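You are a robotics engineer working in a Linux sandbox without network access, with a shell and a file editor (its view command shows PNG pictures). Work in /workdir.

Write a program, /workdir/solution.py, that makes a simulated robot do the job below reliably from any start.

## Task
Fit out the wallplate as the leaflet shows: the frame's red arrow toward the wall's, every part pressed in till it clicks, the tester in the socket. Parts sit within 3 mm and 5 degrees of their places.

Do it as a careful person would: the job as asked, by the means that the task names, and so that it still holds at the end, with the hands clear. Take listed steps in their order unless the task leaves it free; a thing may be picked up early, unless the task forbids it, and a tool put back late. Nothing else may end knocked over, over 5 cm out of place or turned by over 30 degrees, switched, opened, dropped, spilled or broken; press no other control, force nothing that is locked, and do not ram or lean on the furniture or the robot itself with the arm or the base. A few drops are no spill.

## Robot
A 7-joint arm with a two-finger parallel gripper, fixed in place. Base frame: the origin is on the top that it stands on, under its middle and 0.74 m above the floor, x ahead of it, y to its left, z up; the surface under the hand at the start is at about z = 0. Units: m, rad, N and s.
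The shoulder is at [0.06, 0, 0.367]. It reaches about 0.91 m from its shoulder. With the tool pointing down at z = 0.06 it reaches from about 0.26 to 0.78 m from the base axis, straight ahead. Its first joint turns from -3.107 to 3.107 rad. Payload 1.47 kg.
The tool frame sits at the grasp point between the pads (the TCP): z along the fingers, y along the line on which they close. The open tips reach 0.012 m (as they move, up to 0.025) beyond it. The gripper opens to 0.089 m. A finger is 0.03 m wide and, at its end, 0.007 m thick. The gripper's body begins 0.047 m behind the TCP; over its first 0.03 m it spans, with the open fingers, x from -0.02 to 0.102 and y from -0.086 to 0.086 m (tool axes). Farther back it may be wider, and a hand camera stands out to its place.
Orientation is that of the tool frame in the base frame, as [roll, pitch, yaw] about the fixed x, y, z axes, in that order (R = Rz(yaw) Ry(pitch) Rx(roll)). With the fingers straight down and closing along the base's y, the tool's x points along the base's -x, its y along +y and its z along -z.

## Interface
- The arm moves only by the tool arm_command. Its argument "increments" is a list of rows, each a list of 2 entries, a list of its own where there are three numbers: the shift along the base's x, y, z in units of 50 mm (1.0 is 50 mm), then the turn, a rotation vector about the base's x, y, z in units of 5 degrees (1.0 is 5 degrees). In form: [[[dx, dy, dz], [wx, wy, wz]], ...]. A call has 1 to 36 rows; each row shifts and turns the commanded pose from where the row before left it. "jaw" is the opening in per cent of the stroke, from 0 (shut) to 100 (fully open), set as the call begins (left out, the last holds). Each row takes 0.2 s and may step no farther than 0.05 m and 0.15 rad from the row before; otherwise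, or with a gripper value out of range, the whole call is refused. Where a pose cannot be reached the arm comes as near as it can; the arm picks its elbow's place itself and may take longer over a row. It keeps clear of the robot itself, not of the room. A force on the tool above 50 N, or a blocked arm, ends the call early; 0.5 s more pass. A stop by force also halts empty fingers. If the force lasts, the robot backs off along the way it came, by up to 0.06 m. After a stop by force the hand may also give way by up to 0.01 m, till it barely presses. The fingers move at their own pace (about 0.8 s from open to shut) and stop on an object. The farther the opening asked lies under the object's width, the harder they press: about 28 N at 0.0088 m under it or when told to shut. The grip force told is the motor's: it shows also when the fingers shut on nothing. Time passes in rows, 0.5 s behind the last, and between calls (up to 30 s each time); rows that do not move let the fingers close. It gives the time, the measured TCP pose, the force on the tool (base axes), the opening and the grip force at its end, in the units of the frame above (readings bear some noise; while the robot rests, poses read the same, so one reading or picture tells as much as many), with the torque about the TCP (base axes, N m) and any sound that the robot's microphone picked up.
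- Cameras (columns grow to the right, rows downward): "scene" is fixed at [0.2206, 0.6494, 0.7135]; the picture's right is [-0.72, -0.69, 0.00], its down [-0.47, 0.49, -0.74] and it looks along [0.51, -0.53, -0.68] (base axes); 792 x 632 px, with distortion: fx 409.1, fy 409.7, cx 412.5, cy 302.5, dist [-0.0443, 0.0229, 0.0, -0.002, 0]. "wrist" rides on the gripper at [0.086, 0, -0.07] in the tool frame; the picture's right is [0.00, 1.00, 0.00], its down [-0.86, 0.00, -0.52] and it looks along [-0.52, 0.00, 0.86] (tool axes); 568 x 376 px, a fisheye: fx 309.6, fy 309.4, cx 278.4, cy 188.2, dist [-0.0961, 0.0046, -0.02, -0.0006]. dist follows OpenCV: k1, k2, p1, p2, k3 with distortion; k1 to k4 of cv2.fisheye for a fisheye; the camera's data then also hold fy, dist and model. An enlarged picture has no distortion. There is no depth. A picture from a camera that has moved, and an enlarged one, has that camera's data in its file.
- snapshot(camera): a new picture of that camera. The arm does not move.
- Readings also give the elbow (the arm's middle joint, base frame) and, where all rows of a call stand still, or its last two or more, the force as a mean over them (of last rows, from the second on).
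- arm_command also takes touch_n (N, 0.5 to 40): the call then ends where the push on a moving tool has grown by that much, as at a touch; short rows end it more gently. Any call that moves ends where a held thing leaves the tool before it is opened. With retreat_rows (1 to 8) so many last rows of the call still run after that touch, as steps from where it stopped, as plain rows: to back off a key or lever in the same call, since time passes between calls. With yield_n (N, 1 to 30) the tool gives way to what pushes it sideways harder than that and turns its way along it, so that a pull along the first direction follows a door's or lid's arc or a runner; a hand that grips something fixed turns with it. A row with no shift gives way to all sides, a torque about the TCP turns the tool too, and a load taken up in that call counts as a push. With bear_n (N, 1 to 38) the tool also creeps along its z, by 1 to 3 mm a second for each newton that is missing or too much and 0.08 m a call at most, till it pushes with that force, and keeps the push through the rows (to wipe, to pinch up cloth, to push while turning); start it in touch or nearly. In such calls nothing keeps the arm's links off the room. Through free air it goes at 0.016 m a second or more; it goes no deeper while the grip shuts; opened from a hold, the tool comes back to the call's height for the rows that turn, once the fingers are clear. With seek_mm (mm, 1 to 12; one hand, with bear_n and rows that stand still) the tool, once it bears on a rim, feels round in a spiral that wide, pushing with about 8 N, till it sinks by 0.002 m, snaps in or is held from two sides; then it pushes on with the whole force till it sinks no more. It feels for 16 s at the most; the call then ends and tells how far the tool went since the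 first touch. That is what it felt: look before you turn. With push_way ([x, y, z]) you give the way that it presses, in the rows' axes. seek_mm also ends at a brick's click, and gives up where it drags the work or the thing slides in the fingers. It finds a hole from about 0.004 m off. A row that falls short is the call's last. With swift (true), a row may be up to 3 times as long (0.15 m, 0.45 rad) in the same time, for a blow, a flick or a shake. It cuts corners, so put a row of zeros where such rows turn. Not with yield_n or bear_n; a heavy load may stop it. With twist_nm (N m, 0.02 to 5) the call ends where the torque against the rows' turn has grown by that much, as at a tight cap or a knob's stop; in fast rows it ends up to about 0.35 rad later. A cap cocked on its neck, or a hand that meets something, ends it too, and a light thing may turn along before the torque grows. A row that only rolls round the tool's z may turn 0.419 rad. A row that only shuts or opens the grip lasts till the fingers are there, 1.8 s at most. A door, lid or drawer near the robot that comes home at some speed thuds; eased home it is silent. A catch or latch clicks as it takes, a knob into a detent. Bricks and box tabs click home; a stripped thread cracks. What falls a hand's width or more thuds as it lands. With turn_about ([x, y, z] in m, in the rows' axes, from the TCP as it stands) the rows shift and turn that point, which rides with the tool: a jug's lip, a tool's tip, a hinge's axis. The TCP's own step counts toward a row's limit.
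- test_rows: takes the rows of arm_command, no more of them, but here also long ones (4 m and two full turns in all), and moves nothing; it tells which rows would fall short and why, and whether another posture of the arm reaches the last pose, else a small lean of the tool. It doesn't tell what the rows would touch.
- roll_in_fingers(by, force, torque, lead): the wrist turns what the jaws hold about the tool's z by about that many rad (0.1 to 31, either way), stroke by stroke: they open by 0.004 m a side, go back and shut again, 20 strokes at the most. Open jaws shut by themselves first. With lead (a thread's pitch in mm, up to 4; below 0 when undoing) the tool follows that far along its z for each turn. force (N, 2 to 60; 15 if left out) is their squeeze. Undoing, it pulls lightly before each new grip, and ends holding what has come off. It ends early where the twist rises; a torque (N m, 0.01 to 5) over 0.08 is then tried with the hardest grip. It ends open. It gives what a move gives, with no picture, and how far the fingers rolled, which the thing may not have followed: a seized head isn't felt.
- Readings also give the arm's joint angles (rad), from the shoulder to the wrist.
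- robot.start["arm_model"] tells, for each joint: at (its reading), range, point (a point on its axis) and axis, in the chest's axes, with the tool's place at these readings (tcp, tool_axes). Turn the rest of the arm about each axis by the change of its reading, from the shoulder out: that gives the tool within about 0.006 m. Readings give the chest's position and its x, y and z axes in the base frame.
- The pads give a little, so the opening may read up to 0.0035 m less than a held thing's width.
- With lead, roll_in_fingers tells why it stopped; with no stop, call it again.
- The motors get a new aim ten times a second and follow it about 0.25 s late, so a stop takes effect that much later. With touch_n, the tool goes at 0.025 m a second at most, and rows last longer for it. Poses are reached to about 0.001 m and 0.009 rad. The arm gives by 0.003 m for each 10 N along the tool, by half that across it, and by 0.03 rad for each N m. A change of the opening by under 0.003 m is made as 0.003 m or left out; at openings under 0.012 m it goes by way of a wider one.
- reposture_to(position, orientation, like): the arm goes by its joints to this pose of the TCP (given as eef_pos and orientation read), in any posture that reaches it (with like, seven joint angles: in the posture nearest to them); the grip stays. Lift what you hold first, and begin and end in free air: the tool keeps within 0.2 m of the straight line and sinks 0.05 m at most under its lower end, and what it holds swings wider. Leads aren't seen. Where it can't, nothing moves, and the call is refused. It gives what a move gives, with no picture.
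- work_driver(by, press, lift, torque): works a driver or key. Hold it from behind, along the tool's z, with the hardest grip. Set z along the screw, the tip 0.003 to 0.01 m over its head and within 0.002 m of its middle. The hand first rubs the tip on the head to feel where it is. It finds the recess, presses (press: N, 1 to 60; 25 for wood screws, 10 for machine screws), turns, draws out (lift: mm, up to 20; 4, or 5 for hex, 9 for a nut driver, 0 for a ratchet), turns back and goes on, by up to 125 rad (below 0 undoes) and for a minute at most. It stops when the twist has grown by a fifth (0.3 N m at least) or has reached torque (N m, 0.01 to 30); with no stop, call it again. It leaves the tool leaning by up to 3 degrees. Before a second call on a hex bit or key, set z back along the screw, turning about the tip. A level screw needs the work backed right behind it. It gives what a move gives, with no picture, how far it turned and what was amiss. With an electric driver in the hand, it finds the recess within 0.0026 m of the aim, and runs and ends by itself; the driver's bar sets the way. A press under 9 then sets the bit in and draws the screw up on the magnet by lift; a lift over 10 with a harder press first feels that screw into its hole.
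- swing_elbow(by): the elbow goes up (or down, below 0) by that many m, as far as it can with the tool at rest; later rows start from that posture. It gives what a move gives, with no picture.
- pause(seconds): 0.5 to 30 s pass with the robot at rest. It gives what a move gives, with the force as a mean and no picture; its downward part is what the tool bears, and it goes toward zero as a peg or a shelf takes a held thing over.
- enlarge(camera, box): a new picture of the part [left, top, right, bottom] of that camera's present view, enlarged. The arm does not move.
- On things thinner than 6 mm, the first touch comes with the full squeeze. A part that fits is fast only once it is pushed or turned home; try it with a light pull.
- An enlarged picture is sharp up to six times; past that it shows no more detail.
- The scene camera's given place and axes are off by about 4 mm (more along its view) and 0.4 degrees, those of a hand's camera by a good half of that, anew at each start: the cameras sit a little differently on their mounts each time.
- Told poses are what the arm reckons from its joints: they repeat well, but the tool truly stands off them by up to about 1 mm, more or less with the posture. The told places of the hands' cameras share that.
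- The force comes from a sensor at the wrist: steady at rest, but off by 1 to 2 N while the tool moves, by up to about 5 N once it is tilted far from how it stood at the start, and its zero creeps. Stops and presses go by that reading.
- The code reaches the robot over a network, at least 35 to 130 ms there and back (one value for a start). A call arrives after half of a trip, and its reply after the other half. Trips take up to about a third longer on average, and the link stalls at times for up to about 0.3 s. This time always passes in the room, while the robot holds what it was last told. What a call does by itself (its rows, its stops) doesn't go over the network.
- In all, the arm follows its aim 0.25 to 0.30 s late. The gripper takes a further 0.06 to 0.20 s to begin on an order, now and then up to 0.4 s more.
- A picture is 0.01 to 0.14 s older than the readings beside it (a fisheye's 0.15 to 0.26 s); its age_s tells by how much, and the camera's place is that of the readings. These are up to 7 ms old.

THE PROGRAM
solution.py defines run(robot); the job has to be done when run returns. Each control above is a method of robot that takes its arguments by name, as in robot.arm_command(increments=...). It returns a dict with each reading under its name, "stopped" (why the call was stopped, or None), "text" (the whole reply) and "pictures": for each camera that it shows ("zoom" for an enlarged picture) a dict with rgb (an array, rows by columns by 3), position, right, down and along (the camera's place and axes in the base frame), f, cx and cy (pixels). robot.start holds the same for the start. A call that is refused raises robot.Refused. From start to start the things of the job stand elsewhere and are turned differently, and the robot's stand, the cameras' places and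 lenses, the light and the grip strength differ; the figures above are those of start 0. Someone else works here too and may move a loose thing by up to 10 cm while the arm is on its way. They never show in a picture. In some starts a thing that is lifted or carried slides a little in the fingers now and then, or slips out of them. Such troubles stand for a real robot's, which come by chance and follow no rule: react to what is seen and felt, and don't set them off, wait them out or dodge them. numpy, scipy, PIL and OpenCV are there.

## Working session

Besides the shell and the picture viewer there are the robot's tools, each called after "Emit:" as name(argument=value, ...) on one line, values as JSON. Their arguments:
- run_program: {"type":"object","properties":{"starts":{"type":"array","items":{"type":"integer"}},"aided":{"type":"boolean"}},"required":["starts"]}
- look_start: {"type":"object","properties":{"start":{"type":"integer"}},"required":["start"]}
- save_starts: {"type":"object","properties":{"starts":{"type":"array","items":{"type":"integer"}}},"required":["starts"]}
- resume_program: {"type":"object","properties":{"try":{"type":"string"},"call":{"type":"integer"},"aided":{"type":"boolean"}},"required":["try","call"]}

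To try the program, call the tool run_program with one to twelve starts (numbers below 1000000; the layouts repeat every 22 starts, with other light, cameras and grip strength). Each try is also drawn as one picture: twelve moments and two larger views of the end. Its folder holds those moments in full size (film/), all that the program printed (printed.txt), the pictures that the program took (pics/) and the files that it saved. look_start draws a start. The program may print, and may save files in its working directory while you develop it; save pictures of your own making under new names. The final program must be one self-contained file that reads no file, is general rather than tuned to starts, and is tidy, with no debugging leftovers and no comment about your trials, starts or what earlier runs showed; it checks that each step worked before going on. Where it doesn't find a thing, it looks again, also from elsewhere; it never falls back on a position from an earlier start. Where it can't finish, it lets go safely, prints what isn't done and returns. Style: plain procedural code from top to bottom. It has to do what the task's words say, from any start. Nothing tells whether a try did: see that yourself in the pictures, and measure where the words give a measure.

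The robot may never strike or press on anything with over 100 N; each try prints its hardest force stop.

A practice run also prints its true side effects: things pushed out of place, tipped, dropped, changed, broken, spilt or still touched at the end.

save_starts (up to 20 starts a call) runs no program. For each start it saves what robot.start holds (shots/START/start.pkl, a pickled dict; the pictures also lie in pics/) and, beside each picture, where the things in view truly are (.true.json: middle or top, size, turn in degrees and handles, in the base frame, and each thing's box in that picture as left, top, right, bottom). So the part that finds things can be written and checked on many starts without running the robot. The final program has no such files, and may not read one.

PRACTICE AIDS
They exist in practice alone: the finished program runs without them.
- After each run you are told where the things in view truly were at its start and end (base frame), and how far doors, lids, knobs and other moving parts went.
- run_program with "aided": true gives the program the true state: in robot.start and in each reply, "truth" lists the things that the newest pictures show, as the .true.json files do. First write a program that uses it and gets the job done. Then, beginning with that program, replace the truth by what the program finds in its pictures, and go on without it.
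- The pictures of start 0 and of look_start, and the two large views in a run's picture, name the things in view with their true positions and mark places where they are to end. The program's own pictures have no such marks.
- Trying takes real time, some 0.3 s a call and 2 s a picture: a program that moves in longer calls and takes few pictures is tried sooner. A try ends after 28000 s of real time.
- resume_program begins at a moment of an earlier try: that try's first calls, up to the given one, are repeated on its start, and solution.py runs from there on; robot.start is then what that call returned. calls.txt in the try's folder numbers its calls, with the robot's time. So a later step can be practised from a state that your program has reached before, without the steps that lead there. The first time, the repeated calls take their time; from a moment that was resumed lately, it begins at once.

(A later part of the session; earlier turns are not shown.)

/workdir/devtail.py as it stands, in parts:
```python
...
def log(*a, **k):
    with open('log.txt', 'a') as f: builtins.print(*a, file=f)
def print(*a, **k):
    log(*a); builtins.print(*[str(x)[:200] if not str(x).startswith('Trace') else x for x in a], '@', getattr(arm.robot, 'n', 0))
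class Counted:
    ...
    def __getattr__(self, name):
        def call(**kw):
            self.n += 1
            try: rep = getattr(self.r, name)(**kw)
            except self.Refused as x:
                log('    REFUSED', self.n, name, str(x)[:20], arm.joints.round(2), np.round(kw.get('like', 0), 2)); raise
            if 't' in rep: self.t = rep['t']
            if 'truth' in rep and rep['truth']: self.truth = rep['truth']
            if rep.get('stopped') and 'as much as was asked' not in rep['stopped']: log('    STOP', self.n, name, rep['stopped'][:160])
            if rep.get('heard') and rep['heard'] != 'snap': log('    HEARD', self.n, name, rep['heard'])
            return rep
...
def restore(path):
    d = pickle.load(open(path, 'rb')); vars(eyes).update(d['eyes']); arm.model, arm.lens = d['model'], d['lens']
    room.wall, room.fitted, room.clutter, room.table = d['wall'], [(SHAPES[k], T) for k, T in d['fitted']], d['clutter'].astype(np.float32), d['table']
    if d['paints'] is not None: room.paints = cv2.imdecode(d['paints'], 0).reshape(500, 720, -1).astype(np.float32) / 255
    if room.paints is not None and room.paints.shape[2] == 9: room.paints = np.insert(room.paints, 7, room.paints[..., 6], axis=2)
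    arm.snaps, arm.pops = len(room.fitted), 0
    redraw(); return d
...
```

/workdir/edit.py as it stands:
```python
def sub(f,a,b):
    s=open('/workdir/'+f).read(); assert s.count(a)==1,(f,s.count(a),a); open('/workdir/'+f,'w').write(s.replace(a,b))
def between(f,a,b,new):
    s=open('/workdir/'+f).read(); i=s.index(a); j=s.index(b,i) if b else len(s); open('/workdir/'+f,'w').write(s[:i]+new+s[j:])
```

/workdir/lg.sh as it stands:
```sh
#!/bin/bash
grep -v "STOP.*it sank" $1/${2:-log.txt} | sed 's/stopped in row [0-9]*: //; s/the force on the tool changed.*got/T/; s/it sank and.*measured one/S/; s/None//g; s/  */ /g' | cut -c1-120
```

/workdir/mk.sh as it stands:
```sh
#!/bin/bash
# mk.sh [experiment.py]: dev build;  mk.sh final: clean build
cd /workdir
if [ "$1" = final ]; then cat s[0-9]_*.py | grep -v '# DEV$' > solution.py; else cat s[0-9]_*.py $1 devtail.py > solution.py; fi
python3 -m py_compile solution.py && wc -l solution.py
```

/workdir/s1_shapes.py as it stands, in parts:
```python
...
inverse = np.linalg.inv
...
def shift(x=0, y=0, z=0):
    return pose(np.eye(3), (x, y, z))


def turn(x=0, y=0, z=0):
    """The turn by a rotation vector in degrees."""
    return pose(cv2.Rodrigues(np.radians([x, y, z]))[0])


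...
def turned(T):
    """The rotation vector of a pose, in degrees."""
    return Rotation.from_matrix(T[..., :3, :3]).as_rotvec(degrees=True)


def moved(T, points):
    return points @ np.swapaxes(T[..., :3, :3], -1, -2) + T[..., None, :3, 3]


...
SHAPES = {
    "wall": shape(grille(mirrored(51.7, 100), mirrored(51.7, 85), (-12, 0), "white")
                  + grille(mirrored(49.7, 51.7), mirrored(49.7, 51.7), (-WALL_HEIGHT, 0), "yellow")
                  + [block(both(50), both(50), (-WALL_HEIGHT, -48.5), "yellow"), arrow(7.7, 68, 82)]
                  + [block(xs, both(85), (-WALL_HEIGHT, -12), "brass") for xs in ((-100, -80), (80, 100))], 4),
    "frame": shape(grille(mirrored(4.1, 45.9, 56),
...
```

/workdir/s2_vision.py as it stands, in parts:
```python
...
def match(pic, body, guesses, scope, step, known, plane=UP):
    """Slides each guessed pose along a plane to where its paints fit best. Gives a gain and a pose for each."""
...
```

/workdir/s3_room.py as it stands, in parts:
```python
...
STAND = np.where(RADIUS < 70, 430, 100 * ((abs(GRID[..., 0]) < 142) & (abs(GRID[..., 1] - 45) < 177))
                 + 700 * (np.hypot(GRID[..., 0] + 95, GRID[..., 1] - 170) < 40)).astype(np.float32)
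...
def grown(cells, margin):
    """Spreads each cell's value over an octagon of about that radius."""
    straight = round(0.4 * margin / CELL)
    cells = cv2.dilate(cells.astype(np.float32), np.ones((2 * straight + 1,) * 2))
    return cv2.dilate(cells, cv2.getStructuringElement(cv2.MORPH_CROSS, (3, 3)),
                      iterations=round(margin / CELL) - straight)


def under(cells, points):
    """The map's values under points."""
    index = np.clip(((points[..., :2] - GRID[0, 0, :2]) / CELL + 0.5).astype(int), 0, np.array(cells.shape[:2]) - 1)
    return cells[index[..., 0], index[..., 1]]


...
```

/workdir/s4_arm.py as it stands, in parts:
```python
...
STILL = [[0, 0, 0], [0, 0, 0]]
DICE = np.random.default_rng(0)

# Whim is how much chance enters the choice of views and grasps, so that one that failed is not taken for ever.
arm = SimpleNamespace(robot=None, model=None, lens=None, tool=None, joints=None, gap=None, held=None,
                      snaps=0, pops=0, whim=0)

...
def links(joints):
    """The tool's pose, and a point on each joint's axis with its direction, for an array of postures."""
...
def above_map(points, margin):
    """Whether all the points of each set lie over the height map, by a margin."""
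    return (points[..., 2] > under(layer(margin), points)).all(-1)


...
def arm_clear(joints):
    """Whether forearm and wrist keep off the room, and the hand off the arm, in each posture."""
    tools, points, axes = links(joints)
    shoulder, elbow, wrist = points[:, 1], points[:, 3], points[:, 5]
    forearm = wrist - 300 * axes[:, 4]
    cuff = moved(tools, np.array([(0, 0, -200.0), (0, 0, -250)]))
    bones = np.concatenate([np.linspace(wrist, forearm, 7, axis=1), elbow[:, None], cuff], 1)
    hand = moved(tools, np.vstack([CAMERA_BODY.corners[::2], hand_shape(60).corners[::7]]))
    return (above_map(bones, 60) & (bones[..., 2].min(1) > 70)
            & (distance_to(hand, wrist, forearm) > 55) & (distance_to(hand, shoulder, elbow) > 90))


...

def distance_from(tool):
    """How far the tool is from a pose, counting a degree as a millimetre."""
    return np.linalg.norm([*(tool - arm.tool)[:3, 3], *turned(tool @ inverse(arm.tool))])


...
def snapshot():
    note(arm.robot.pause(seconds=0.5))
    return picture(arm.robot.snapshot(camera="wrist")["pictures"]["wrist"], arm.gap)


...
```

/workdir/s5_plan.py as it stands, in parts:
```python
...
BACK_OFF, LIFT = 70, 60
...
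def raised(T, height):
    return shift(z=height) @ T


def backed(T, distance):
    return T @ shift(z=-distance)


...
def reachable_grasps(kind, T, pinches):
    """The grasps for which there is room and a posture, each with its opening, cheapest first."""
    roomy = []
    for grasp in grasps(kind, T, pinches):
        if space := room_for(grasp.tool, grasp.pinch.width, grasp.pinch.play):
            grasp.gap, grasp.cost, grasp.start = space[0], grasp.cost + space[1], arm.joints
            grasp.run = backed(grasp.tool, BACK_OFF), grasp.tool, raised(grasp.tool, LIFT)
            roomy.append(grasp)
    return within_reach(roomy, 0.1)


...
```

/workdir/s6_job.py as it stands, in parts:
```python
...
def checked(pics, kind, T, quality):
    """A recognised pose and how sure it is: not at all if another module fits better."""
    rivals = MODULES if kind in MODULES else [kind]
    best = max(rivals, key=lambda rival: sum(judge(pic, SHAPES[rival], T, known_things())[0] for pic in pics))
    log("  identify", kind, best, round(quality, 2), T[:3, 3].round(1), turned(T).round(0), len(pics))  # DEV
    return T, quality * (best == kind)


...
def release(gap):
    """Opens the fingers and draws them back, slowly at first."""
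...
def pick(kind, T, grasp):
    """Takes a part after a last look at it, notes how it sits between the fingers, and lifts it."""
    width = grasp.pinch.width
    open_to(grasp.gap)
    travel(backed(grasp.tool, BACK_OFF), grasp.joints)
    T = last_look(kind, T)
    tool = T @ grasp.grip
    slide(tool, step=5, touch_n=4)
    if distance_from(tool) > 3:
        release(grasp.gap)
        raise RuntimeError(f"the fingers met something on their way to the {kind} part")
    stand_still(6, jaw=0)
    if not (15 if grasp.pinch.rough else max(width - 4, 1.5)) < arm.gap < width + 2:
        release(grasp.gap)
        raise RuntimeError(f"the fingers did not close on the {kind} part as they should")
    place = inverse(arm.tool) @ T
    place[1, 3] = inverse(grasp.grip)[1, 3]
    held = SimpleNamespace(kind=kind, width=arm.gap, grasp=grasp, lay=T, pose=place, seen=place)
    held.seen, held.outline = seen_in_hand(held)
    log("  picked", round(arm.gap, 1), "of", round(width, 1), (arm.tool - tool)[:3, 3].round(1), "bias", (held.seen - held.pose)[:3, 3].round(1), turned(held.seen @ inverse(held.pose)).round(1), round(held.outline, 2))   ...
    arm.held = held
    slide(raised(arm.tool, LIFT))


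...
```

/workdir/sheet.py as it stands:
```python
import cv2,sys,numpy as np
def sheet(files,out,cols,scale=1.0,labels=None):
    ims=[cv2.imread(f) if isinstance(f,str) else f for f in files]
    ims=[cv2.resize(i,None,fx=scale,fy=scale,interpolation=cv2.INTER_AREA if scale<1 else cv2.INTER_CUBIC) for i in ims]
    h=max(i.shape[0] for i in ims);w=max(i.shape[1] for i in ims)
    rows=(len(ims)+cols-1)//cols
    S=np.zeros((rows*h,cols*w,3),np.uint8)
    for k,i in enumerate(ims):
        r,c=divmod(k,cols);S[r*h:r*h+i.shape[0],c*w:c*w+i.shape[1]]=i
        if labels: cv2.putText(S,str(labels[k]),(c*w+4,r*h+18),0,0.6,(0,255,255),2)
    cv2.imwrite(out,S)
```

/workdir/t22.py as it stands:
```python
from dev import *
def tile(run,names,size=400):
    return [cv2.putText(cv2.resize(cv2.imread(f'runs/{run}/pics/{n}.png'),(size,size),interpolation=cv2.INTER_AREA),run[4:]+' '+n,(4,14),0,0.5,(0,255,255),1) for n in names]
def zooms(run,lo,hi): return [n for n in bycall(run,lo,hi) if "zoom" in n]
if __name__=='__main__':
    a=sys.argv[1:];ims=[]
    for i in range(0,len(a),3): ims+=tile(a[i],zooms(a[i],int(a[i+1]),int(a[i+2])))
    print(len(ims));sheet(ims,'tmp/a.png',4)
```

Emit:
run_program(starts=[106,84,128])

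```text
start 106: the program ran to its end; ended at 1145 s after 754 calls; force stops 0; side effects: none; picture: runs/036_start106/film.png
truly, at the start (base frame, m): grey support frame middle [0.476, 0.387, 0.006], turned 89.0 degrees; white switch module middle [0.36, 0.22, 0.011], turned 47.0 degrees; white switch module middle [0.285, -0.192, 0.011], turned 162.0 degrees; blue dimmer module middle [0.23, 0.153, 0.012], turned -38.0 degrees; yellow bell push module middle [0.596, 0.266, 0.011], turned -132.0 degrees; black aerial module middle [0.613, 0.138, 0.012], turned 11.0 degrees; red socket module middle [0.271, 0.284, 0.011], turned 24.0 degrees; white cover plate middle [0.331, -0.047, 0.006], turned -31.0 degrees; white dimmer knob middle [0.278, 0.072, 0.008], turned 25.0 degrees; orange socket tester middle [0.164, 0.05, 0.011], turned -40.0 degrees; leaflet middle [0.673, -0.02, 0.133], turned -133.0 degrees
truly, at the end (base frame, m): white switch module middle [0.406, 0.096, 0.048], turned 45.0 degrees; white switch module middle [0.459, 0.113, 0.048], turned -135.0 degrees; blue dimmer module middle [0.424, 0.078, 0.054], turned 45.0 degrees; yellow bell push module middle [0.442, 0.131, 0.049], turned -135.0 degrees; black aerial module middle [0.425, 0.148, 0.053], turned 45.0 degrees; red socket module middle [0.389, 0.113, 0.048], turned -135.0 degrees; white cover plate middle [0.424, 0.113, 0.058], turned 44.0 degrees; white dimmer knob middle [0.424, 0.078, 0.073], turned -15.0 degrees; orange socket tester middle [0.389, 0.113, 0.069], turned -136.0 degrees; leaflet middle [0.673, -0.02, 0.133], turned -133.0 degrees; pressure gauge middle [0.131, -0.187, 0.023], turned -135.0 degrees
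The wallplate is fitted out. @ 753
END call 754 t 1144 cpu 95 @ 754

start 84: the program ran to its end; ended at 1280 s after 849 calls; force stops 0; side effects: none; picture: runs/036_start84/film.png
truly, at the start (base frame, m): grey support frame middle [0.476, 0.387, 0.006], turned 89.0 degrees; white switch module middle [0.36, 0.22, 0.011], turned 47.0 degrees; white switch module middle [0.285, -0.192, 0.011], turned 162.0 degrees; blue dimmer module middle [0.23, 0.153, 0.012], turned -38.0 degrees; yellow bell push module middle [0.596, 0.266, 0.011], turned -132.0 degrees; black aerial module middle [0.613, 0.138, 0.012], turned 11.0 degrees; red socket module middle [0.271, 0.284, 0.011], turned 24.0 degrees; white cover plate middle [0.331, -0.047, 0.006], turned -31.0 degrees; white dimmer knob middle [0.278, 0.072, 0.008], turned 25.0 degrees; orange socket tester middle [0.164, 0.05, 0.011], turned -40.0 degrees; leaflet middle [0.673, -0.02, 0.133], turned -133.0 degrees
truly, at the end (base frame, m): grey support frame middle [0.424, 0.113, 0.049], turned -135.0 degrees; white switch module middle [0.406, 0.096, 0.048], turned 44.0 degrees; white switch module middle [0.459, 0.114, 0.048], turned -135.0 degrees; blue dimmer module middle [0.424, 0.078, 0.054], turned 45.0 degrees; yellow bell push module middle [0.442, 0.131, 0.049], turned -135.0 degrees; black aerial module middle [0.425, 0.148, 0.053], turned 44.0 degrees; red socket module middle [0.389, 0.113, 0.048], turned -135.0 degrees; white cover plate middle [0.424, 0.113, 0.058], turned 44.0 degrees; white dimmer knob middle [0.424, 0.078, 0.073], turned -160.0 degrees; orange socket tester middle [0.389, 0.113, 0.069], turned -135.0 degrees; leaflet middle [0.673, -0.02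, 0.133], turned -133.0 degrees; pressure gauge middle [0.131, -0.187, 0.023], turned -135.0 degrees; blue adaptor middle [0.184, -0.254, 0.021], turned -135.0 degrees
Trouble with the tester part: the arm was stopped on its way. @ 677
The wallplate is fitted out. @ 848
END call 849 t 1280 cpu 108 @ 849

start 128: the program ran to its end; ended at 1407 s after 919 calls; force stops 0; side effects: none; picture: runs/036_start128/film.png
truly, at the start (base frame, m): grey support frame middle [0.476, 0.387, 0.006], turned 89.0 degrees; white switch module middle [0.36, 0.22, 0.011], turned 47.0 degrees; white switch module middle [0.285, -0.192, 0.011], turned 162.0 degrees; blue dimmer module middle [0.23, 0.153, 0.012], turned -38.0 degrees; yellow bell push module middle [0.596, 0.266, 0.011], turned -132.0 degrees; black aerial module middle [0.613, 0.138, 0.012], turned 11.0 degrees; red socket module middle [0.271, 0.284, 0.011], turned 24.0 degrees; white cover plate middle [0.331, -0.047, 0.006], turned -31.0 degrees; white dimmer knob middle [0.278, 0.072, 0.008], turned 25.0 degrees; orange socket tester middle [0.164, 0.05, 0.011], turned -40.0 degrees; leaflet middle [0.673, -0.02, 0.133], turned -133.0 degrees; blue adaptor middle [0.184, -0.254, 0.021], turned -135.0 degrees; pressure gauge middle [0.131, -0.187, 0.023], turned -135.0 degrees
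truly, at the end (base frame, m): white switch module middle [0.407, 0.096, 0.048], turned -135.0 degrees; white switch module middle [0.459, 0.114, 0.048], turned -135.0 degrees; blue dimmer module middle [0.424, 0.078, 0.054], turned 46.0 degrees; yellow bell push module middle [0.442, 0.131, 0.049], turned -135.0 degrees; black aerial module middle [0.424, 0.148, 0.053], turned 45.0 degrees; red socket module middle [0.389, 0.113, 0.048], turned -135.0 degrees; white cover plate middle [0.424, 0.113, 0.058], turned 45.0 degrees; white dimmer knob middle [0.424, 0.078, 0.073], turned -17.0 degrees; orange socket tester middle [0.389, 0.113, 0.069], turned -135.0 degrees; leaflet middle [0.673, -0.02, 0.133], turned -133.0 degrees; pressure gauge middle [0.131, -0.187, 0.023], turned -135.0 degrees
Trouble with the white part: the fingers did not close on the white part as they should. @ 452
Trouble with the white part: there is no way to take the white part. @ 509
The wallplate is fitted out. @ 918
END call 919 t 1407 cpu 157 @ 919
```

```bash
cd /workdir && for s in 106 84 128; do echo == $s; ./lg.sh runs/036_start$s | sed -n '/STEP 8/,/STEP 9/p' | grep -v "push\|margin"; done
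```

```text
== 106
STEP 8 tester call 617 t 928 cpu 81
 identify tester tester 0.84 [172.2 59.2 11.1] [ 86. -31. -31.] 1
 cost 8.3
 move False 1.6 lean 42 42 gap [217. 137. 11.]
 down [ 0.1 0.7 -1.4]
 dragged [-1.3 1.3 -1.5]
 identify tester tester 0.8 [215.4 137.3 11.1] [ 86. -31. -31.] 1
 cost 2.2
 move False 2.2 lean 30 30 gap 54 [353. 302. 11.]
 last 0.75 [-0.2 -0.4 0. ]
 picked 38.0 of 38 [ 0. -0.1 0.8] bias [ 0.7 0.1 -0. ] [-0.1 -0.2 0. ] 0.83
 hold 0.77 [ 0.1 -0.3 -0.1] [-0. 0. -0.3]
 set [0.8 0.5 0. ]
 identify tester tester 0.87 [354.5 302.7 11.1] [ 69. -70. -70.] 1
 cost 3.7
 move True 3.7 lean 55 35 gap 54 [389. 113. 56.]
 last 0.87 [0.4 0.1 0. ]
 picked 38.0 of 38 [-1.3 -0.7 1.1] bias [-0.9 0.1 1.5] [ 0.1 0.9 -0.1] 0.85
 REFUSED 694 reposture_to it found no way ther [ 0.75 0.34 0.56 2.7 1.36 -0.76 0.08] [ 0.34 -0.07 0.59 2.86 1.03 -0.12 0
 hold 0.87 [-0.9 -0.1 0.3] [-0.1 0.6 -0.1]
 touch [ 0.1 -0.9 14.6]
 eased [-0. -0.7 6.8]
 down 6.9
STEP 9 knob call 717 t 1091 cpu 92
== 84
STEP 8 tester call 623 t 942 cpu 80
 identify tester tester 0.79 [172.8 58.8 11.1] [ 86. -31. -31.] 1
 cost 7.8
 move False 1.6 lean 42 42 gap [250. 14. 11.]
 down [-0.5 -0.3 -0.7]
 dragged [ 1.2 0.7 -0.9]
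 identify tester tester 0.8 [251.1 15.4 11.1] [ 86. -31. -31.] 1
 cost 3.0
 move False 3.0 lean 15 15 gap 54 [351. 294. 11.]
 last 0.88 [-0. 0.4 0. ]
 picked 38.1 of 38 [-0.9 -0.2 0.5] bias [-1.1 0.5 1.3] [0.4 0.1 1.2] 0.74
 REFUSED 676 reposture_to it found no way ther [ 0.33 -0.18 0.63 2.89 2.51 -0.25 2.4 ] [-0.02 -0.29 1.05 2.93 2.54 -0.08
 STOP 677 arm_command the arm was blocked (arm near the robot's body); the commanded pose is now the measured one
Trouble with the tester part: the arm was stopped on its way.
 REFUSED 680 reposture_to it found no way ther [ 0.54 -0.41 0.52 2.92 2.43 -0.23 1.96] [ 0.31 -0.43 0.91 3.01 2.17 -0.02
 hold 0.88 [ 0.4 -0.2 0.4] [-0. -0.3 -1. ]
 set [ 0.1 -0.1 -0.1]
 survey 8
 identify tester tester 0.0 [248.5 28.6 45. ] [ 87. 157. -0.] 1
 strange []
 identify tester tester 0.0 [244. 39.6 45. ] [-163. -76. 0.] 1
 identify tester tester 0.78 [349.7 291.4 11.1] [ 45. -98. -98.] 1
 cost 4.2
 move True 4.2 lean 55 35 gap 54 [390. 112. 56.]
 last 0.87 [ 0.1 -0. 0. ]
 picked 38.1 of 38 [-0.4 -1.2 -0.2] bias [-0.9 0.5 1.2] [-0.1 1.1 0.5] 0.88
 hold 0.89 [-0.6 0. 0.6] [-0. 0.2 -0.1]
 touch [-0.2 0.1 19.3]
 seek [-0.4 -1.5 5.9]
 eased [-0.5 -1.3 5.9]
 down 6.8
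STEP 9 knob call 808 t 1219 cpu 104
== 128
STEP 8 tester call 787 t 1189 cpu 141
 identify tester tester 0.81 [172. 59.4 11.1] [ 86. -31. -31.] 1
 cost 8.4
 move False 1.6 lean 42 42 gap [217. 137. 11.]
 down [-0.2 -0.7 -0.9]
 dragged [-1.8 0.4 -0.9]
 identify tester tester 0.82 [215.6 136.9 11.1] [ 86. -31. -31.] 1
 cost 2.2
 move False 2.2 lean 30 30 gap 54 [353. 302. 11.]
 last 0.79 [0.3 0.8 0. ]
 picked 38.0 of 38 [-0.3 0.6 0.6] bias [0.2 0.1 0.9] [ 0. -0.3 0.2] 0.84
 hold 0.86 [-0.3 -0.3 0.2] [-0.1 -0.1 -0.3]
 set [ 0.1 0.6 -0.2]
 identify tester tester 0.81 [353.3 302.9 11.1] [ 69. -70. -70.] 1
 cost 3.7
 move True 3.7 lean 55 35 gap 54 [389. 113. 56.]
 last 0.89 [ 0.5 -0. -0. ]
 picked 38.0 of 38 [-1.3 -0.2 0.2] bias [-1.2 -0.3 1.7] [-0.1 1.6 0. ] 0.84
 REFUSED 860 reposture_to it found no way ther [ 0.78 0.34 0.53 2.7 1.35 -0.75 0.09] [ 0.31 -0.07 0.61 2.87 0.99 -0.11 0
 hold 0.86 [-1.1 0.1 -0. ] [ 0. -0.2 -0.2]
 touch [ 0.8 -0.4 14.4]
 eased [ 0.5 -0.4 6.1]
 down 6.1
STEP 9 knob call 882 t 1350 cpu 154
```

```bash
cd /workdir && ./lg.sh runs/036_start128 | sed -n '/STEP 5/,/STEP 6/p' | grep -v "push\|margin"
```

```text
STEP 5 white call 439 t 644 cpu 52
 identify white white 0.84 [365.7 215.7 11.8] [80. 35. 38.] 1
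 cost 1.3
 move False 1.3 lean 0 0 gap 62.9 [408. 332. 12.]
 last 0.98 [-0.1 -0.5 -0. ]
Trouble with the white part: the fingers did not close on the white part as they should.
 survey 8
 identify white yellow 0.0 [369.7 235.5 23.2] [ 101. 29. -115.] 1
 strange [0.627 0.479 0.227]
 identify white white 0.47 [321.7 16.3 3.3] [ 6. 18. 148.] 4
 cost 
Trouble with the white part: there is no way to take the white part.
 survey 8
 identify white white 0.29 [323.6 9.7 22. ] [ 0. 0. 152.] 1
 identify white white 0.12 [340.5 -0.3 22. ] [ 0. -0. 146.] 2
 strange [0.685 0.333]
 identify white white 0.33 [334.8 7. 1.5] [ -9. 2. -31.] 4
 identify white white 0.09 [530.1 -1.3 99.5] [ 12. -61. -141.] 4
 identify white white 0.28 [327.8 18.2 22. ] [ -0. -0. 154.] 1
 identify white white 0.18 [327.5 17.9 22. ] [ 0. -0. 155.] 2
 identify white white 0.86 [420.8 263.2 11.8] [80. 37. 40.] 1
 cost 1.3
 move False 1.3 lean 0 0 gap 56.9 [384. 322. 12.]
 last 0.98 [ 0.2 -1. -0. ]
 picked 46.8 of 46.9 [-0.4 1. -0.1] bias [-1.8 -0.2 1.8] [-0. -0.1 0.1] 0.98
 hold 0.94 [ 0.5 0. -0. ] [ 0.1 -0.7 -0.1]
 set [-0.3 0.5 0. ]
 identify white white 0.91 [382.7 323.3 11.8] [66. 66. 71.] 1
 cost 2.5
 move False 2.5 lean 30 56 gap 62.9 [380. 325. 22.]
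 last 0.84 [ 0.8 -0.1 -0. ]
 picked 46.8 of 46.9 [0.3 0.6 0.5] bias [-1.7 -0. 2.4] [-0.2 0.2 -0.2] 0.95
 hold 0.97 [-0.1 0. 0.1] [ 0.1 -0.3 0.1]
 set [0.1 0.7 1.5]
 identify white white 0.93 [380.4 325.6 22. ] [-0. -0. 30.] 1
 cost 0.6
 move True 0.6 lean 0 0 gap 58 [407. 96. 55.]
 last 0.99 [-0.2 0.4 -0. ]
 picked 42.0 of 42 [ 0.5 -0.2 0.3] bias [-0.7 0.5 1.8] [-0.1 0.8 -0.4] 0.98
 hold 0.98 [-0.2 -0.7 -0.4] [ 0.1 -0.2 -0.1]
 touch [-0.1 0.2 1.8]
 eased [-0.3 -0.2 0.5]
STEP 6 blue call 668 t 1007 cpu 127
```

```bash
cd /workdir && sed -n '676,760p' runs/035_start106/calls.txt | awk '{printf "%s:%s:%s  ", $1,$2,substr($4,1,5)} END {print ""}'; python3 t22.py 035_start106 665 700
```

```text
676:1014.1:repos  677:1015.1:pause  678:1015.2:enlar  679:1018.3:arm_c  680:1019.9:repos  681:1021.4:repos  682:1022.9:repos  683:1023.9:repos  684:1024.9:pause  685:1025.0:enlar  686:1027.4:arm_c  687:1029.0:arm_c  688:1030.8:arm_c  689:1032.0:arm_c  690:1033.2:arm_c  691:1035.2:arm_c  692:1036.8:repos  693:1038.4:repos  694:1039.9:repos  695:1041.4:repos  696:1042.5:pause  697:1042.5:snaps  698:1044.3:repos  699:1045.4:pause  700:1045.4:snaps  701:1047.2:repos  702:1048.2:pause  703:1048.2:snaps  704:1049.7:repos  705:1051.0:repos  706:1052.0:pause  707:1052.1:snaps  708:1053.7:repos  709:1054.7:pause  710:1054.8:snaps  711:1056.1:repos  712:1057.1:pause  713:1057.2:snaps  714:1058.6:repos  715:1059.6:pause  716:1059.7:snaps  717:1061.1:repos  718:1062.2:pause  719:1062.2:snaps  720:1066.0:repos  721:1068.2:repos  722:1069.3:pause  723:1069.3:enlar  724:1072.7:repos  725:1074.2:repos  726:1075.2:pause  727:1075.3:enlar  728:1077.5:arm_c  729:1079.9:repos  730:1081.5:repos  731:1083.1:repos  732:1084.6:repos  733:1085.8:repos  734:1086.9:pause  735:1086.9:enlar  736:1089.4:arm_c  737:1091.0:arm_c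  738:1092.8:arm_c  739:1094.0:arm_c  740:1095.5:arm_c  741:1097.7:arm_c  742:1100.1:repos  743:1101.6:repos  744:1103.3:repos  745:1105.6:repos  746:1106.7:pause  747:1106.7:snaps  748:1108.4:repos  749:1109.5:pause  750:1109.5:snaps  751:1111.2:repos  752:1112.3:pause  753:1112.4:snaps  754:1113.8:repos  755:1115.1:repos  756:1116.2:pause  757:1116.2:snaps  758:1118.4:repos  759:1119.5:pause  760:1119.5:snaps  
3
```

View /workdir/tmp/a.png

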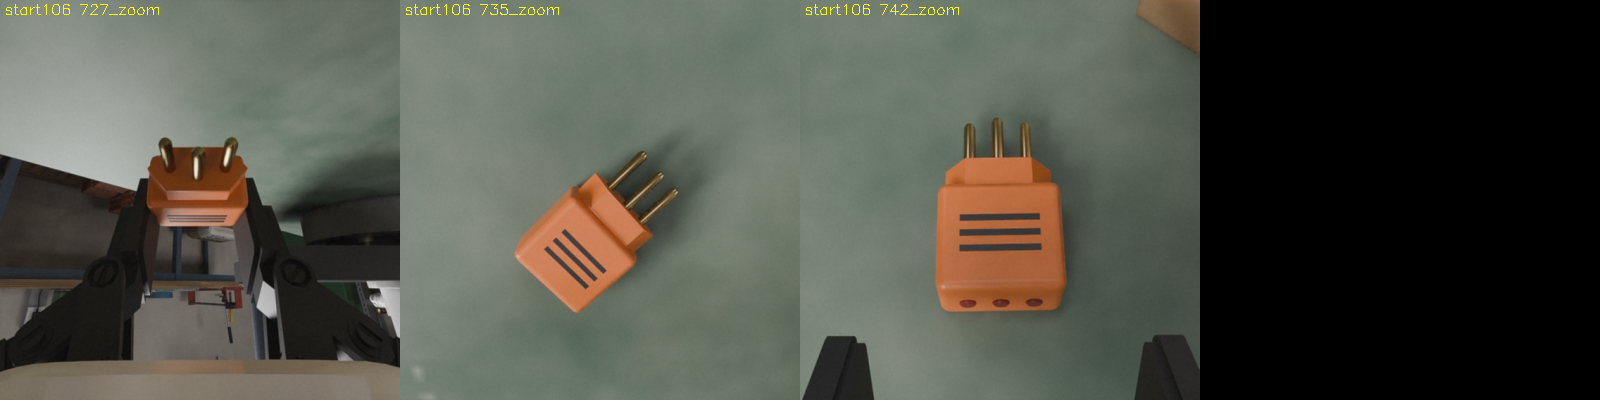

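```bash
cd /workdir && cat > x15.py <<'EOF'


def experiment(robot):
    builtins.print(robot.start.get("text", "")[:900])
    rep = robot.snapshot(camera="scene")
    rep = robot.snapshot(camera="wrist")
EOF
./mk.sh x15.py
```

```text
1834 solution.py
```

Emit:
resume_program(try="035_start106", call=686)

```text
start 106: the program crashed; ended at 1028 s after 2 calls; force stops 0; side effects: none; picture: runs/037_start106/film.png
truly, at the start (base frame, m): grey support frame middle [0.476, 0.387, 0.006], turned 89.0 degrees; white switch module middle [0.36, 0.22, 0.011], turned 47.0 degrees; white switch module middle [0.285, -0.192, 0.011], turned 162.0 degrees; blue dimmer module middle [0.23, 0.153, 0.012], turned -38.0 degrees; yellow bell push module middle [0.596, 0.266, 0.011], turned -132.0 degrees; black aerial module middle [0.613, 0.138, 0.012], turned 11.0 degrees; red socket module middle [0.271, 0.284, 0.011], turned 24.0 degrees; white cover plate middle [0.331, -0.047, 0.006], turned -31.0 degrees; white dimmer knob middle [0.278, 0.072, 0.008], turned 25.0 degrees; orange socket tester middle [0.164, 0.05, 0.011], turned -40.0 degrees; leaflet middle [0.673, -0.02, 0.133], turned -133.0 degrees
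truly, at the end (base frame, m): white switch module middle [0.406, 0.096, 0.048], turned 45.0 degrees; white switch module middle [0.459, 0.113, 0.048], turned -135.0 degrees; blue dimmer module middle [0.424, 0.078, 0.054], turned 45.0 degrees; yellow bell push module middle [0.442, 0.131, 0.049], turned -136.0 degrees; black aerial module middle [0.425, 0.148, 0.053], turned 45.0 degrees; red socket module middle [0.389, 0.113, 0.048], turned -135.0 degrees; white cover plate middle [0.424, 0.113, 0.058], turned 45.0 degrees; white dimmer knob middle [0.278, 0.072, 0.008], turned 25.0 degrees; orange socket tester middle [0.341, 0.301, 0.011], turned -90.0 degrees
t: 1027.4
eef_pos: [0.2876, 0.3008, 0.0465]
orientation: [-3.136, -0.96, -0.002]
contact_force: [0.5, 0.7, 0.6]
moment: [-0.06, 0.13, -0.08]
grip_width: 0.054
grasp_force: 0.1
joint angles: [1.192, 1.079, 0.351, 2.321, 1.323, -1.311, 0.173]
elbow: [0.1471, 0.2679, 0.462]
out of reach, approached as far as the arm can: row 9 (row 9: the arm would meet the robot's body; short by 0.004 m and 0.0 rad)
joints allow a turn about the tool's z of: [0.0, -0.524]
chest position: [0.0001, -0.0, 0.367]
chest axes: [[1.0, 0.0, 0.0], [0.0, 1.0, 0.0], [0.0, 0.0, 1.0]]
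Traceback (most recent call last):
  File "solution.py", line 1834, in run
    print('END call', robot.n, 't', round(getattr(robot, 't', 0)), 'cpu', round(time.process_time()))
                                    ~~~~~^^^^^^^^^^^^^^^^^^^^^^^^
TypeError: type function doesn't define __round__ method
```

```bash
cd /workdir && sed -i "s/round(getattr(robot, 't', 0))/round(robot.__dict__.get('t', 0))/" devtail.py && cat dev.py | head -60 && cat > t30.py <<'EOF'
from dev import *
import pickle
d=restore('/workdir/runs/036_start106/state8.pkl')
for j in ([1.192, 1.079, 0.351, 2.321, 1.323, -1.311, 0.173],[0.33,-0.18,0.63,2.89,2.51,-0.25,2.4]):
    t,p,a=links(np.array([j]))
    print(t[0].round(2)); print(p[0].round()); print(a[0].round(2)); print(arm_clear(np.array([j])))
print(arm.model.limits)
EOF
python3 t30.py; grep -h "STOP.*body\|REFUSED" runs/027*/log.txt | cut -c1-160 | head -20
```

```text
import os;os.environ['OPENBLAS_NUM_THREADS']='1'
import pickle,time,sys,glob,json,numpy;numpy.set_printoptions(suppress=True,linewidth=200)
exec(''.join(open(f).read() for f in sorted(glob.glob('/workdir/s[0-9]_*.py'))))
from sheet import sheet
KIND={'grey support frame':'frame','white cover plate':'cover','white dimmer knob':'knob','orange socket tester':'tester','white switch module':'white','blue dimmer module':'blue','yellow bell push module':'yellow','black aerial module':'black','red socket module':'red'}
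SETS=(0,3,5,8,10,11,12,13,15,18,20,21)
def load(s):
    D=pickle.load(open(f'/workdir/runs/013_start{s}/pics.pkl','rb'));D['W'][:3,3]*=1000
    P=[]
    for p in D['pics']:
        q=picture(p,p['width']*1000);q.tag=p['tag'];q.thing=p.get('thing');q.truth=p.get('truth');P.append(q)
    return D,P
def draw(pic,body,T,known=(),im=None):
    im=np.ascontiguousarray(pic.rgb[:,:,::-1]).copy() if im is None else im
    idx,w=edges_seen(pic,body,T,known)
    for a,b in zip(pixels(pic,moved(T,body.marks[idx]))[0],w): cv2.circle(im,tuple(np.round(a*16).astype(int)),24,(0,255,0) if b==1 else (255,0,255),-1,cv2.LINE_AA,4)
    return im
COL=np.array([(0,110,0),(30,30,30),(150,120,120),(255,255,255),(0,0,255),(0,128,255),(0,255,255),(0,220,220),(255,0,0),(60,110,150)],np.uint8)
def labels(pic): return COL[paint_fits(blurred(pic,1)).argmax(-1)]
exec(open('/workdir/devtail.py').read().split('real_run')[0])
log=lambda *a,**k: builtins.print(*a)
print=builtins.print
def shot(run,n,gap=60):
    f=sorted(glob.glob(f'/workdir/runs/{run}/pics/*.json'))[n] if isinstance(n,int) else f'/workdir/runs/{run}/pics/{n}.json'
    d=json.load(open(f));d['rgb']=cv2.imread(f[:-5]+'.png')[:,:,::-1].copy();p=picture(d,gap);p.name=f.split('/')[-1][:-5];return p
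def shots(run,lo=0,hi=9999): return [f.split('/')[-1][:-5] for f in sorted(glob.glob(f'/workdir/runs/{run}/pics/*.json'),key=lambda f:int(f.split('/')[-1].split('_')[0])) if 'true' not in f and lo<=int(f.split('/')[-1].split('_')[0])<=hi]
def bycall(run,lo,hi):
    calls=[int(l.split()[0]) for l in open(f'/workdir/runs/{run}/calls.txt') if l.split()[-1] in ('enlarge','snapshot')]
    names=[n for n in shots(run) if not n.startswith('000')]
    return [n for c,n in zip(calls,names) if lo<=c<=hi]
[[  0.57   0.     0.82 287.6 ]
 [ -0.    -1.     0.   300.83]
 [  0.82  -0.    -0.57  46.87]
 [  0.     0.     0.     1.  ]]
[[ 60.   0. 367.]
 [ 60.  -0. 367.]
 [156. 240. 505.]
 [148. 268. 462.]
 [ 43. 287. 127.]
 [ 43. 287. 127.]
 [165. 300. 133.]]
[[ 0.    0.    1.  ]
 [-0.93  0.37  0.  ]
 [ 0.33  0.82  0.47]
 [-0.93  0.2   0.3 ]
 [-0.34 -0.16 -0.93]
 [-0.1   0.99 -0.14]
 [ 0.82  0.   -0.57]]
[ True]
[[ -0.64   0.7    0.31 259.66]
 [  0.74   0.67   0.01 101.55]
 [ -0.2    0.24  -0.95 143.23]
 [  0.     0.     0.     1.  ]]
[[ 60.   0. 367.]
 [ 60.   0. 367.]
 [ 10. -17. 655.]
 [ 40.  26. 663.]
 [183. 175. 379.]
 [183. 175. 379.]
 [213. 100. 286.]]
[[ 0.    0.    1.  ]
 [-0.32  0.95  0.  ]
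 [-0.17 -0.06  0.98]
 [-0.81  0.58 -0.11]
 [ 0.3   0.26 -0.92]
 [ 0.95 -0.01  0.31]
 [ 0.31  0.01 -0.95]]
[ True]
[[-3.05433 -2.02458 -3.05433 -0.05236 -3.05433 -1.65806 -3.05433]
 [ 3.05433  2.05949  3.05433  3.15905  3.05433  3.10669  3.05433]]
    REFUSED 153 reposture_to it found no way ther [ 0.77  0.58 -0.38  2.33 -1.48 -0.59  0.17] [ 0.55  0.39  0.1   2.45 -1.03  0.03 -0.48]
    REFUSED 38 reposture_to it found no way ther [-1.13 -0.51 -0.02  2.56 -0.01  1.    0.61] [-1.36 -0.67 -0.    2.56  0.    1.26  0.  ]
    REFUSED 138 reposture_to it found no way ther [-0.74 -0.16 -0.07  2.44  0.16  0.97  0.26] [-1.36 -0.67 -0.    2.56  0.    1.26  0.  ]
    REFUSED 570 reposture_to it found no way ther [-0.57  0.8  -0.05  2.15 -1.33 -0.75  0.28] [-0.57  0.56  0.2   2.25 -1.21 -0.08 -0.13]
    REFUSED 943 reposture_to it found no way ther [-0.24  0.25  1.1   2.78  0.33 -0.39  1.34] [-0.46  0.17  1.37  3.01  0.37 -0.74  2.12]
    REFUSED 948 reposture_to it found no way ther [-0.    0.65  0.85  3.    0.42 -1.12  1.86] [-0.45  0.16  1.35  3.01  0.37 -0.75  2.12]
    REFUSED 219 reposture_to it found no way ther [ 1.94  1.13 -0.72  2.49  0.3  -0.81  0.94] [ 2.15  0.72 -1.02  2.67  0.21 -0.61  0.74]
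    REFUSED 849 reposture_to it found no way ther [-0.25  0.34  1.13  2.78  0.42 -0.42  1.24] [-0.48  0.3   1.42  3.01  0.52 -0.8   1.95]
    STOP 850 arm_command stopped in row 28: the arm was blocked (arm near the robot's body); the commanded pose is now the measured one
    REFUSED 854 reposture_to it found no way ther [-0.06  0.68  0.9   2.99  0.43 -1.13  1.82] [-0.49  0.27  1.41  3.01  0.49 -0.79  1.98]
    REFUSED 699 reposture_to it found no way ther [-2.11 -0.24  2.18  2.85  0.92 -0.3   0.45] [-1.51 -0.17  1.51  2.79  1.03 -0.03  0.17]
    REFUSED 38 reposture_to it found no way ther [-1.34 -0.35 -0.02  2.32  0.06  1.29 -0.68] [-1.49 -0.67 -0.    2.56 -0.    1.26 -0.  ]
```

```bash
cd /workdir && ls runs/037_start106/pics runs/037_start106/film | tail -20
```

```text
runs/037_start106/film:
00_0s.png
01_36s.png
02_73s.png
03_126s.png
04_184s.png
05_260s.png
06_365s.png
07_502s.png
08_653s.png
09_808s.png
10_944s.png
11_1028s.png

runs/037_start106/pics:
745_scene.json
745_scene.png
746_wrist.json
746_wrist.png
```

```bash
cd /workdir
cat > e40.py <<'EOF'
from edit import sub
sub('s4_arm.py', '''# Whim is how much chance enters the choice of views and grasps, so that one that failed is not taken for ever.
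arm = SimpleNamespace(robot=None, model=None, lens=None, tool=None, joints=None, gap=None, held=None,
                      snaps=0, pops=0, whim=0)''',
'''WRIST_FLOOR = grown(STAND + 85 * (STAND > 0), 85)

# Whim is how much chance enters the choice of views and grasps, so that one that failed is not taken for ever.
# Balked are the tool poses that the fingers set out for and did not get to.
arm = SimpleNamespace(robot=None, model=None, lens=None, tool=None, joints=None, gap=None, held=None,
                      snaps=0, pops=0, whim=0, balked=[])''')
sub('s4_arm.py', 'DICE = np.random.default_rng(0)\n\nWRIST', 'DICE = np.random.default_rng(0)\nWRIST')
sub('s4_arm.py', '''    return (above_map(bones, 60) & (bones[..., 2].min(1) > 70)
''', '''    return (above_map(bones, 60) & (bones[..., 2].min(1) > 70) & (wrist[:, 2] > under(WRIST_FLOOR, wrist))
''')
sub('s4_arm.py', '''def distance_from(tool):
    """How far the tool is from a pose, counting a degree as a millimetre."""
    return np.linalg.norm([*(tool - arm.tool)[:3, 3], *turned(tool @ inverse(arm.tool))])
''', '''def apart(a, b):
    """How far two poses are apart, counting a degree as a millimetre."""
    return np.linalg.norm([*(a - b)[:3, 3], *turned(a @ inverse(b))])
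''')
import re
for f in ('s4_arm.py','s6_job.py'):
    s=open(f).read(); s=re.sub(r'distance_from\((\w+)\)', r'apart(arm.tool, \1)', s); open(f,'w').write(s)
sub('s5_plan.py', '''            grasp.run = backed(grasp.tool, BACK_OFF), grasp.tool, raised(grasp.tool, LIFT)
''', '''            grasp.cost += 2 * sum(apart(grasp.tool, tool) < 20 for tool in arm.balked)
            grasp.run = backed(grasp.tool, BACK_OFF), grasp.tool, raised(grasp.tool, LIFT)
''')
sub('s6_job.py', '''        release(grasp.gap)
        raise RuntimeError(f"the fingers met something on their way to the {kind} part")''',
'''        arm.balked.append(tool)
        log("  balked", (arm.tool - tool)[:3, 3].round(1), arm.robot.text[:400].split("elbow")[-1])  # DEV
        release(grasp.gap)
        raise RuntimeError(f"the fingers were stopped on their way to the {kind} part")''')
sub('s6_job.py', '''    """A recognised pose and how sure it is: not at all if another module fits better."""
''', '''    """A recognised pose and how sure it is: not at all if another module fits better, or it is sunk in the top."""
''')
sub('s6_job.py', '''    return T, quality * (best == kind)''', '''    return T, quality * (best == kind and moved(T, SHAPES[kind].corners)[:, 2].min() > -8)''')
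sub('devtail.py', "            if 't' in rep: self.t = rep['t']\n", "            if 't' in rep: self.t = rep['t']\n            self.text = rep.get('text', '')\n            if 'out of reach' in self.text: log('    SHORT', self.n, name, self.text.split('out of reach')[1].split(chr(10))[0][35:170], arm.joints.round(2))\n")
sub('s6_job.py', 'arm.robot.text[:400].split("elbow")[-1])', 'arm.joints.round(2))')
EOF
python3 e40.py && grep -n "apart(" s[0-9]_*.py && grep -n "distance_from" s[0-9]_*.py; ./mk.sh; sed -n '/^def recognise_loose/,/^def [a-z_]*(.*):$/p' s2_vision.py
```

```text
s4_arm.py:190:def apart(a, b):
s4_arm.py:203:    if reading["stopped"] and apart(arm.tool, tool) > 15:
s4_arm.py:222:        if apart(arm.tool, tool) < 8:
s5_plan.py:122:            grasp.cost += 2 * sum(apart(grasp.tool, tool) < 20 for tool in arm.balked)
s6_job.py:268:    if apart(arm.tool, tool) > 3:
s6_job.py:381:    if apart(arm.tool, first) < 8:
1835 solution.py
def recognise_loose(pics, kind, centre, known):
    """The pose of a part that lies anyhow about a point, from pictures taken all round, and how sure it is."""
    body, roughs = SHAPES[kind], []
    guesses = [shift(*centre - middle_of(body, T)) @ T for T in attitudes(kind)]
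    places = np.array([eye_of(pic) for pic in pics])
    for views in zip(*(match(pic, body, guesses, 0.7 * body.radius, body.radius / 16, known) for pic in pics)):
        rays = unit([middle_of(body, T) for _, T in views] - places)
        across = np.eye(3) - rays[:, :, None] * rays[:, None]
        middle = np.linalg.solve(across.sum(0), np.einsum("nab,nb->a", across, places))
        T = views[0][1]
        roughs.append((sum(gain for gain, _ in views), shift(*middle - middle_of(body, T)) @ T))
    roughs = [T for _, T in ranked(roughs)[:12]]
    return best_fit(pics, body, roughs, known, (5, 5, 5, 12, 12, 12), (6, 4, 4, 2.5, 1.5, 1, 0.6))


def rim_seen(pic, points, radius):
```

```bash
cd /workdir && cat > t31.py <<'EOF'
from dev import *
import re
n=0
for f in sorted(glob.glob('runs/02[5-9]*/log.txt')+glob.glob('runs/03*/log.txt')):
    for l in open(f):
        m=re.match(r'\s*identify (\w+) (\w+) ([\d.]+) \[(.*?)\] \[(.*?)\] (\d)',l)
        if not m or m[1]!=m[2] or float(m[3])<0.3: continue
        T=shift(*map(float,m[4].split()))@turn(*map(float,m[5].split())); n+=1
        z=moved(T,SHAPES[m[1]].corners)[:,2].min()
        if z<-3: print(f[5:18],l.strip(),round(z,1))
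print(n)
EOF
python3 t31.py
```

```text
026_start75/l identify white white 0.38 [366.7 245.   22.1] [18. 11. 86.] 4 -3.1
036_start128/ identify white white 0.47 [321.7  16.3   3.3] [  6.  18. 148.] 4 -20.6
036_start128/ identify white white 0.33 [334.8   7.    1.5] [ -9.   2. -31.] 4 -21.9
670
```

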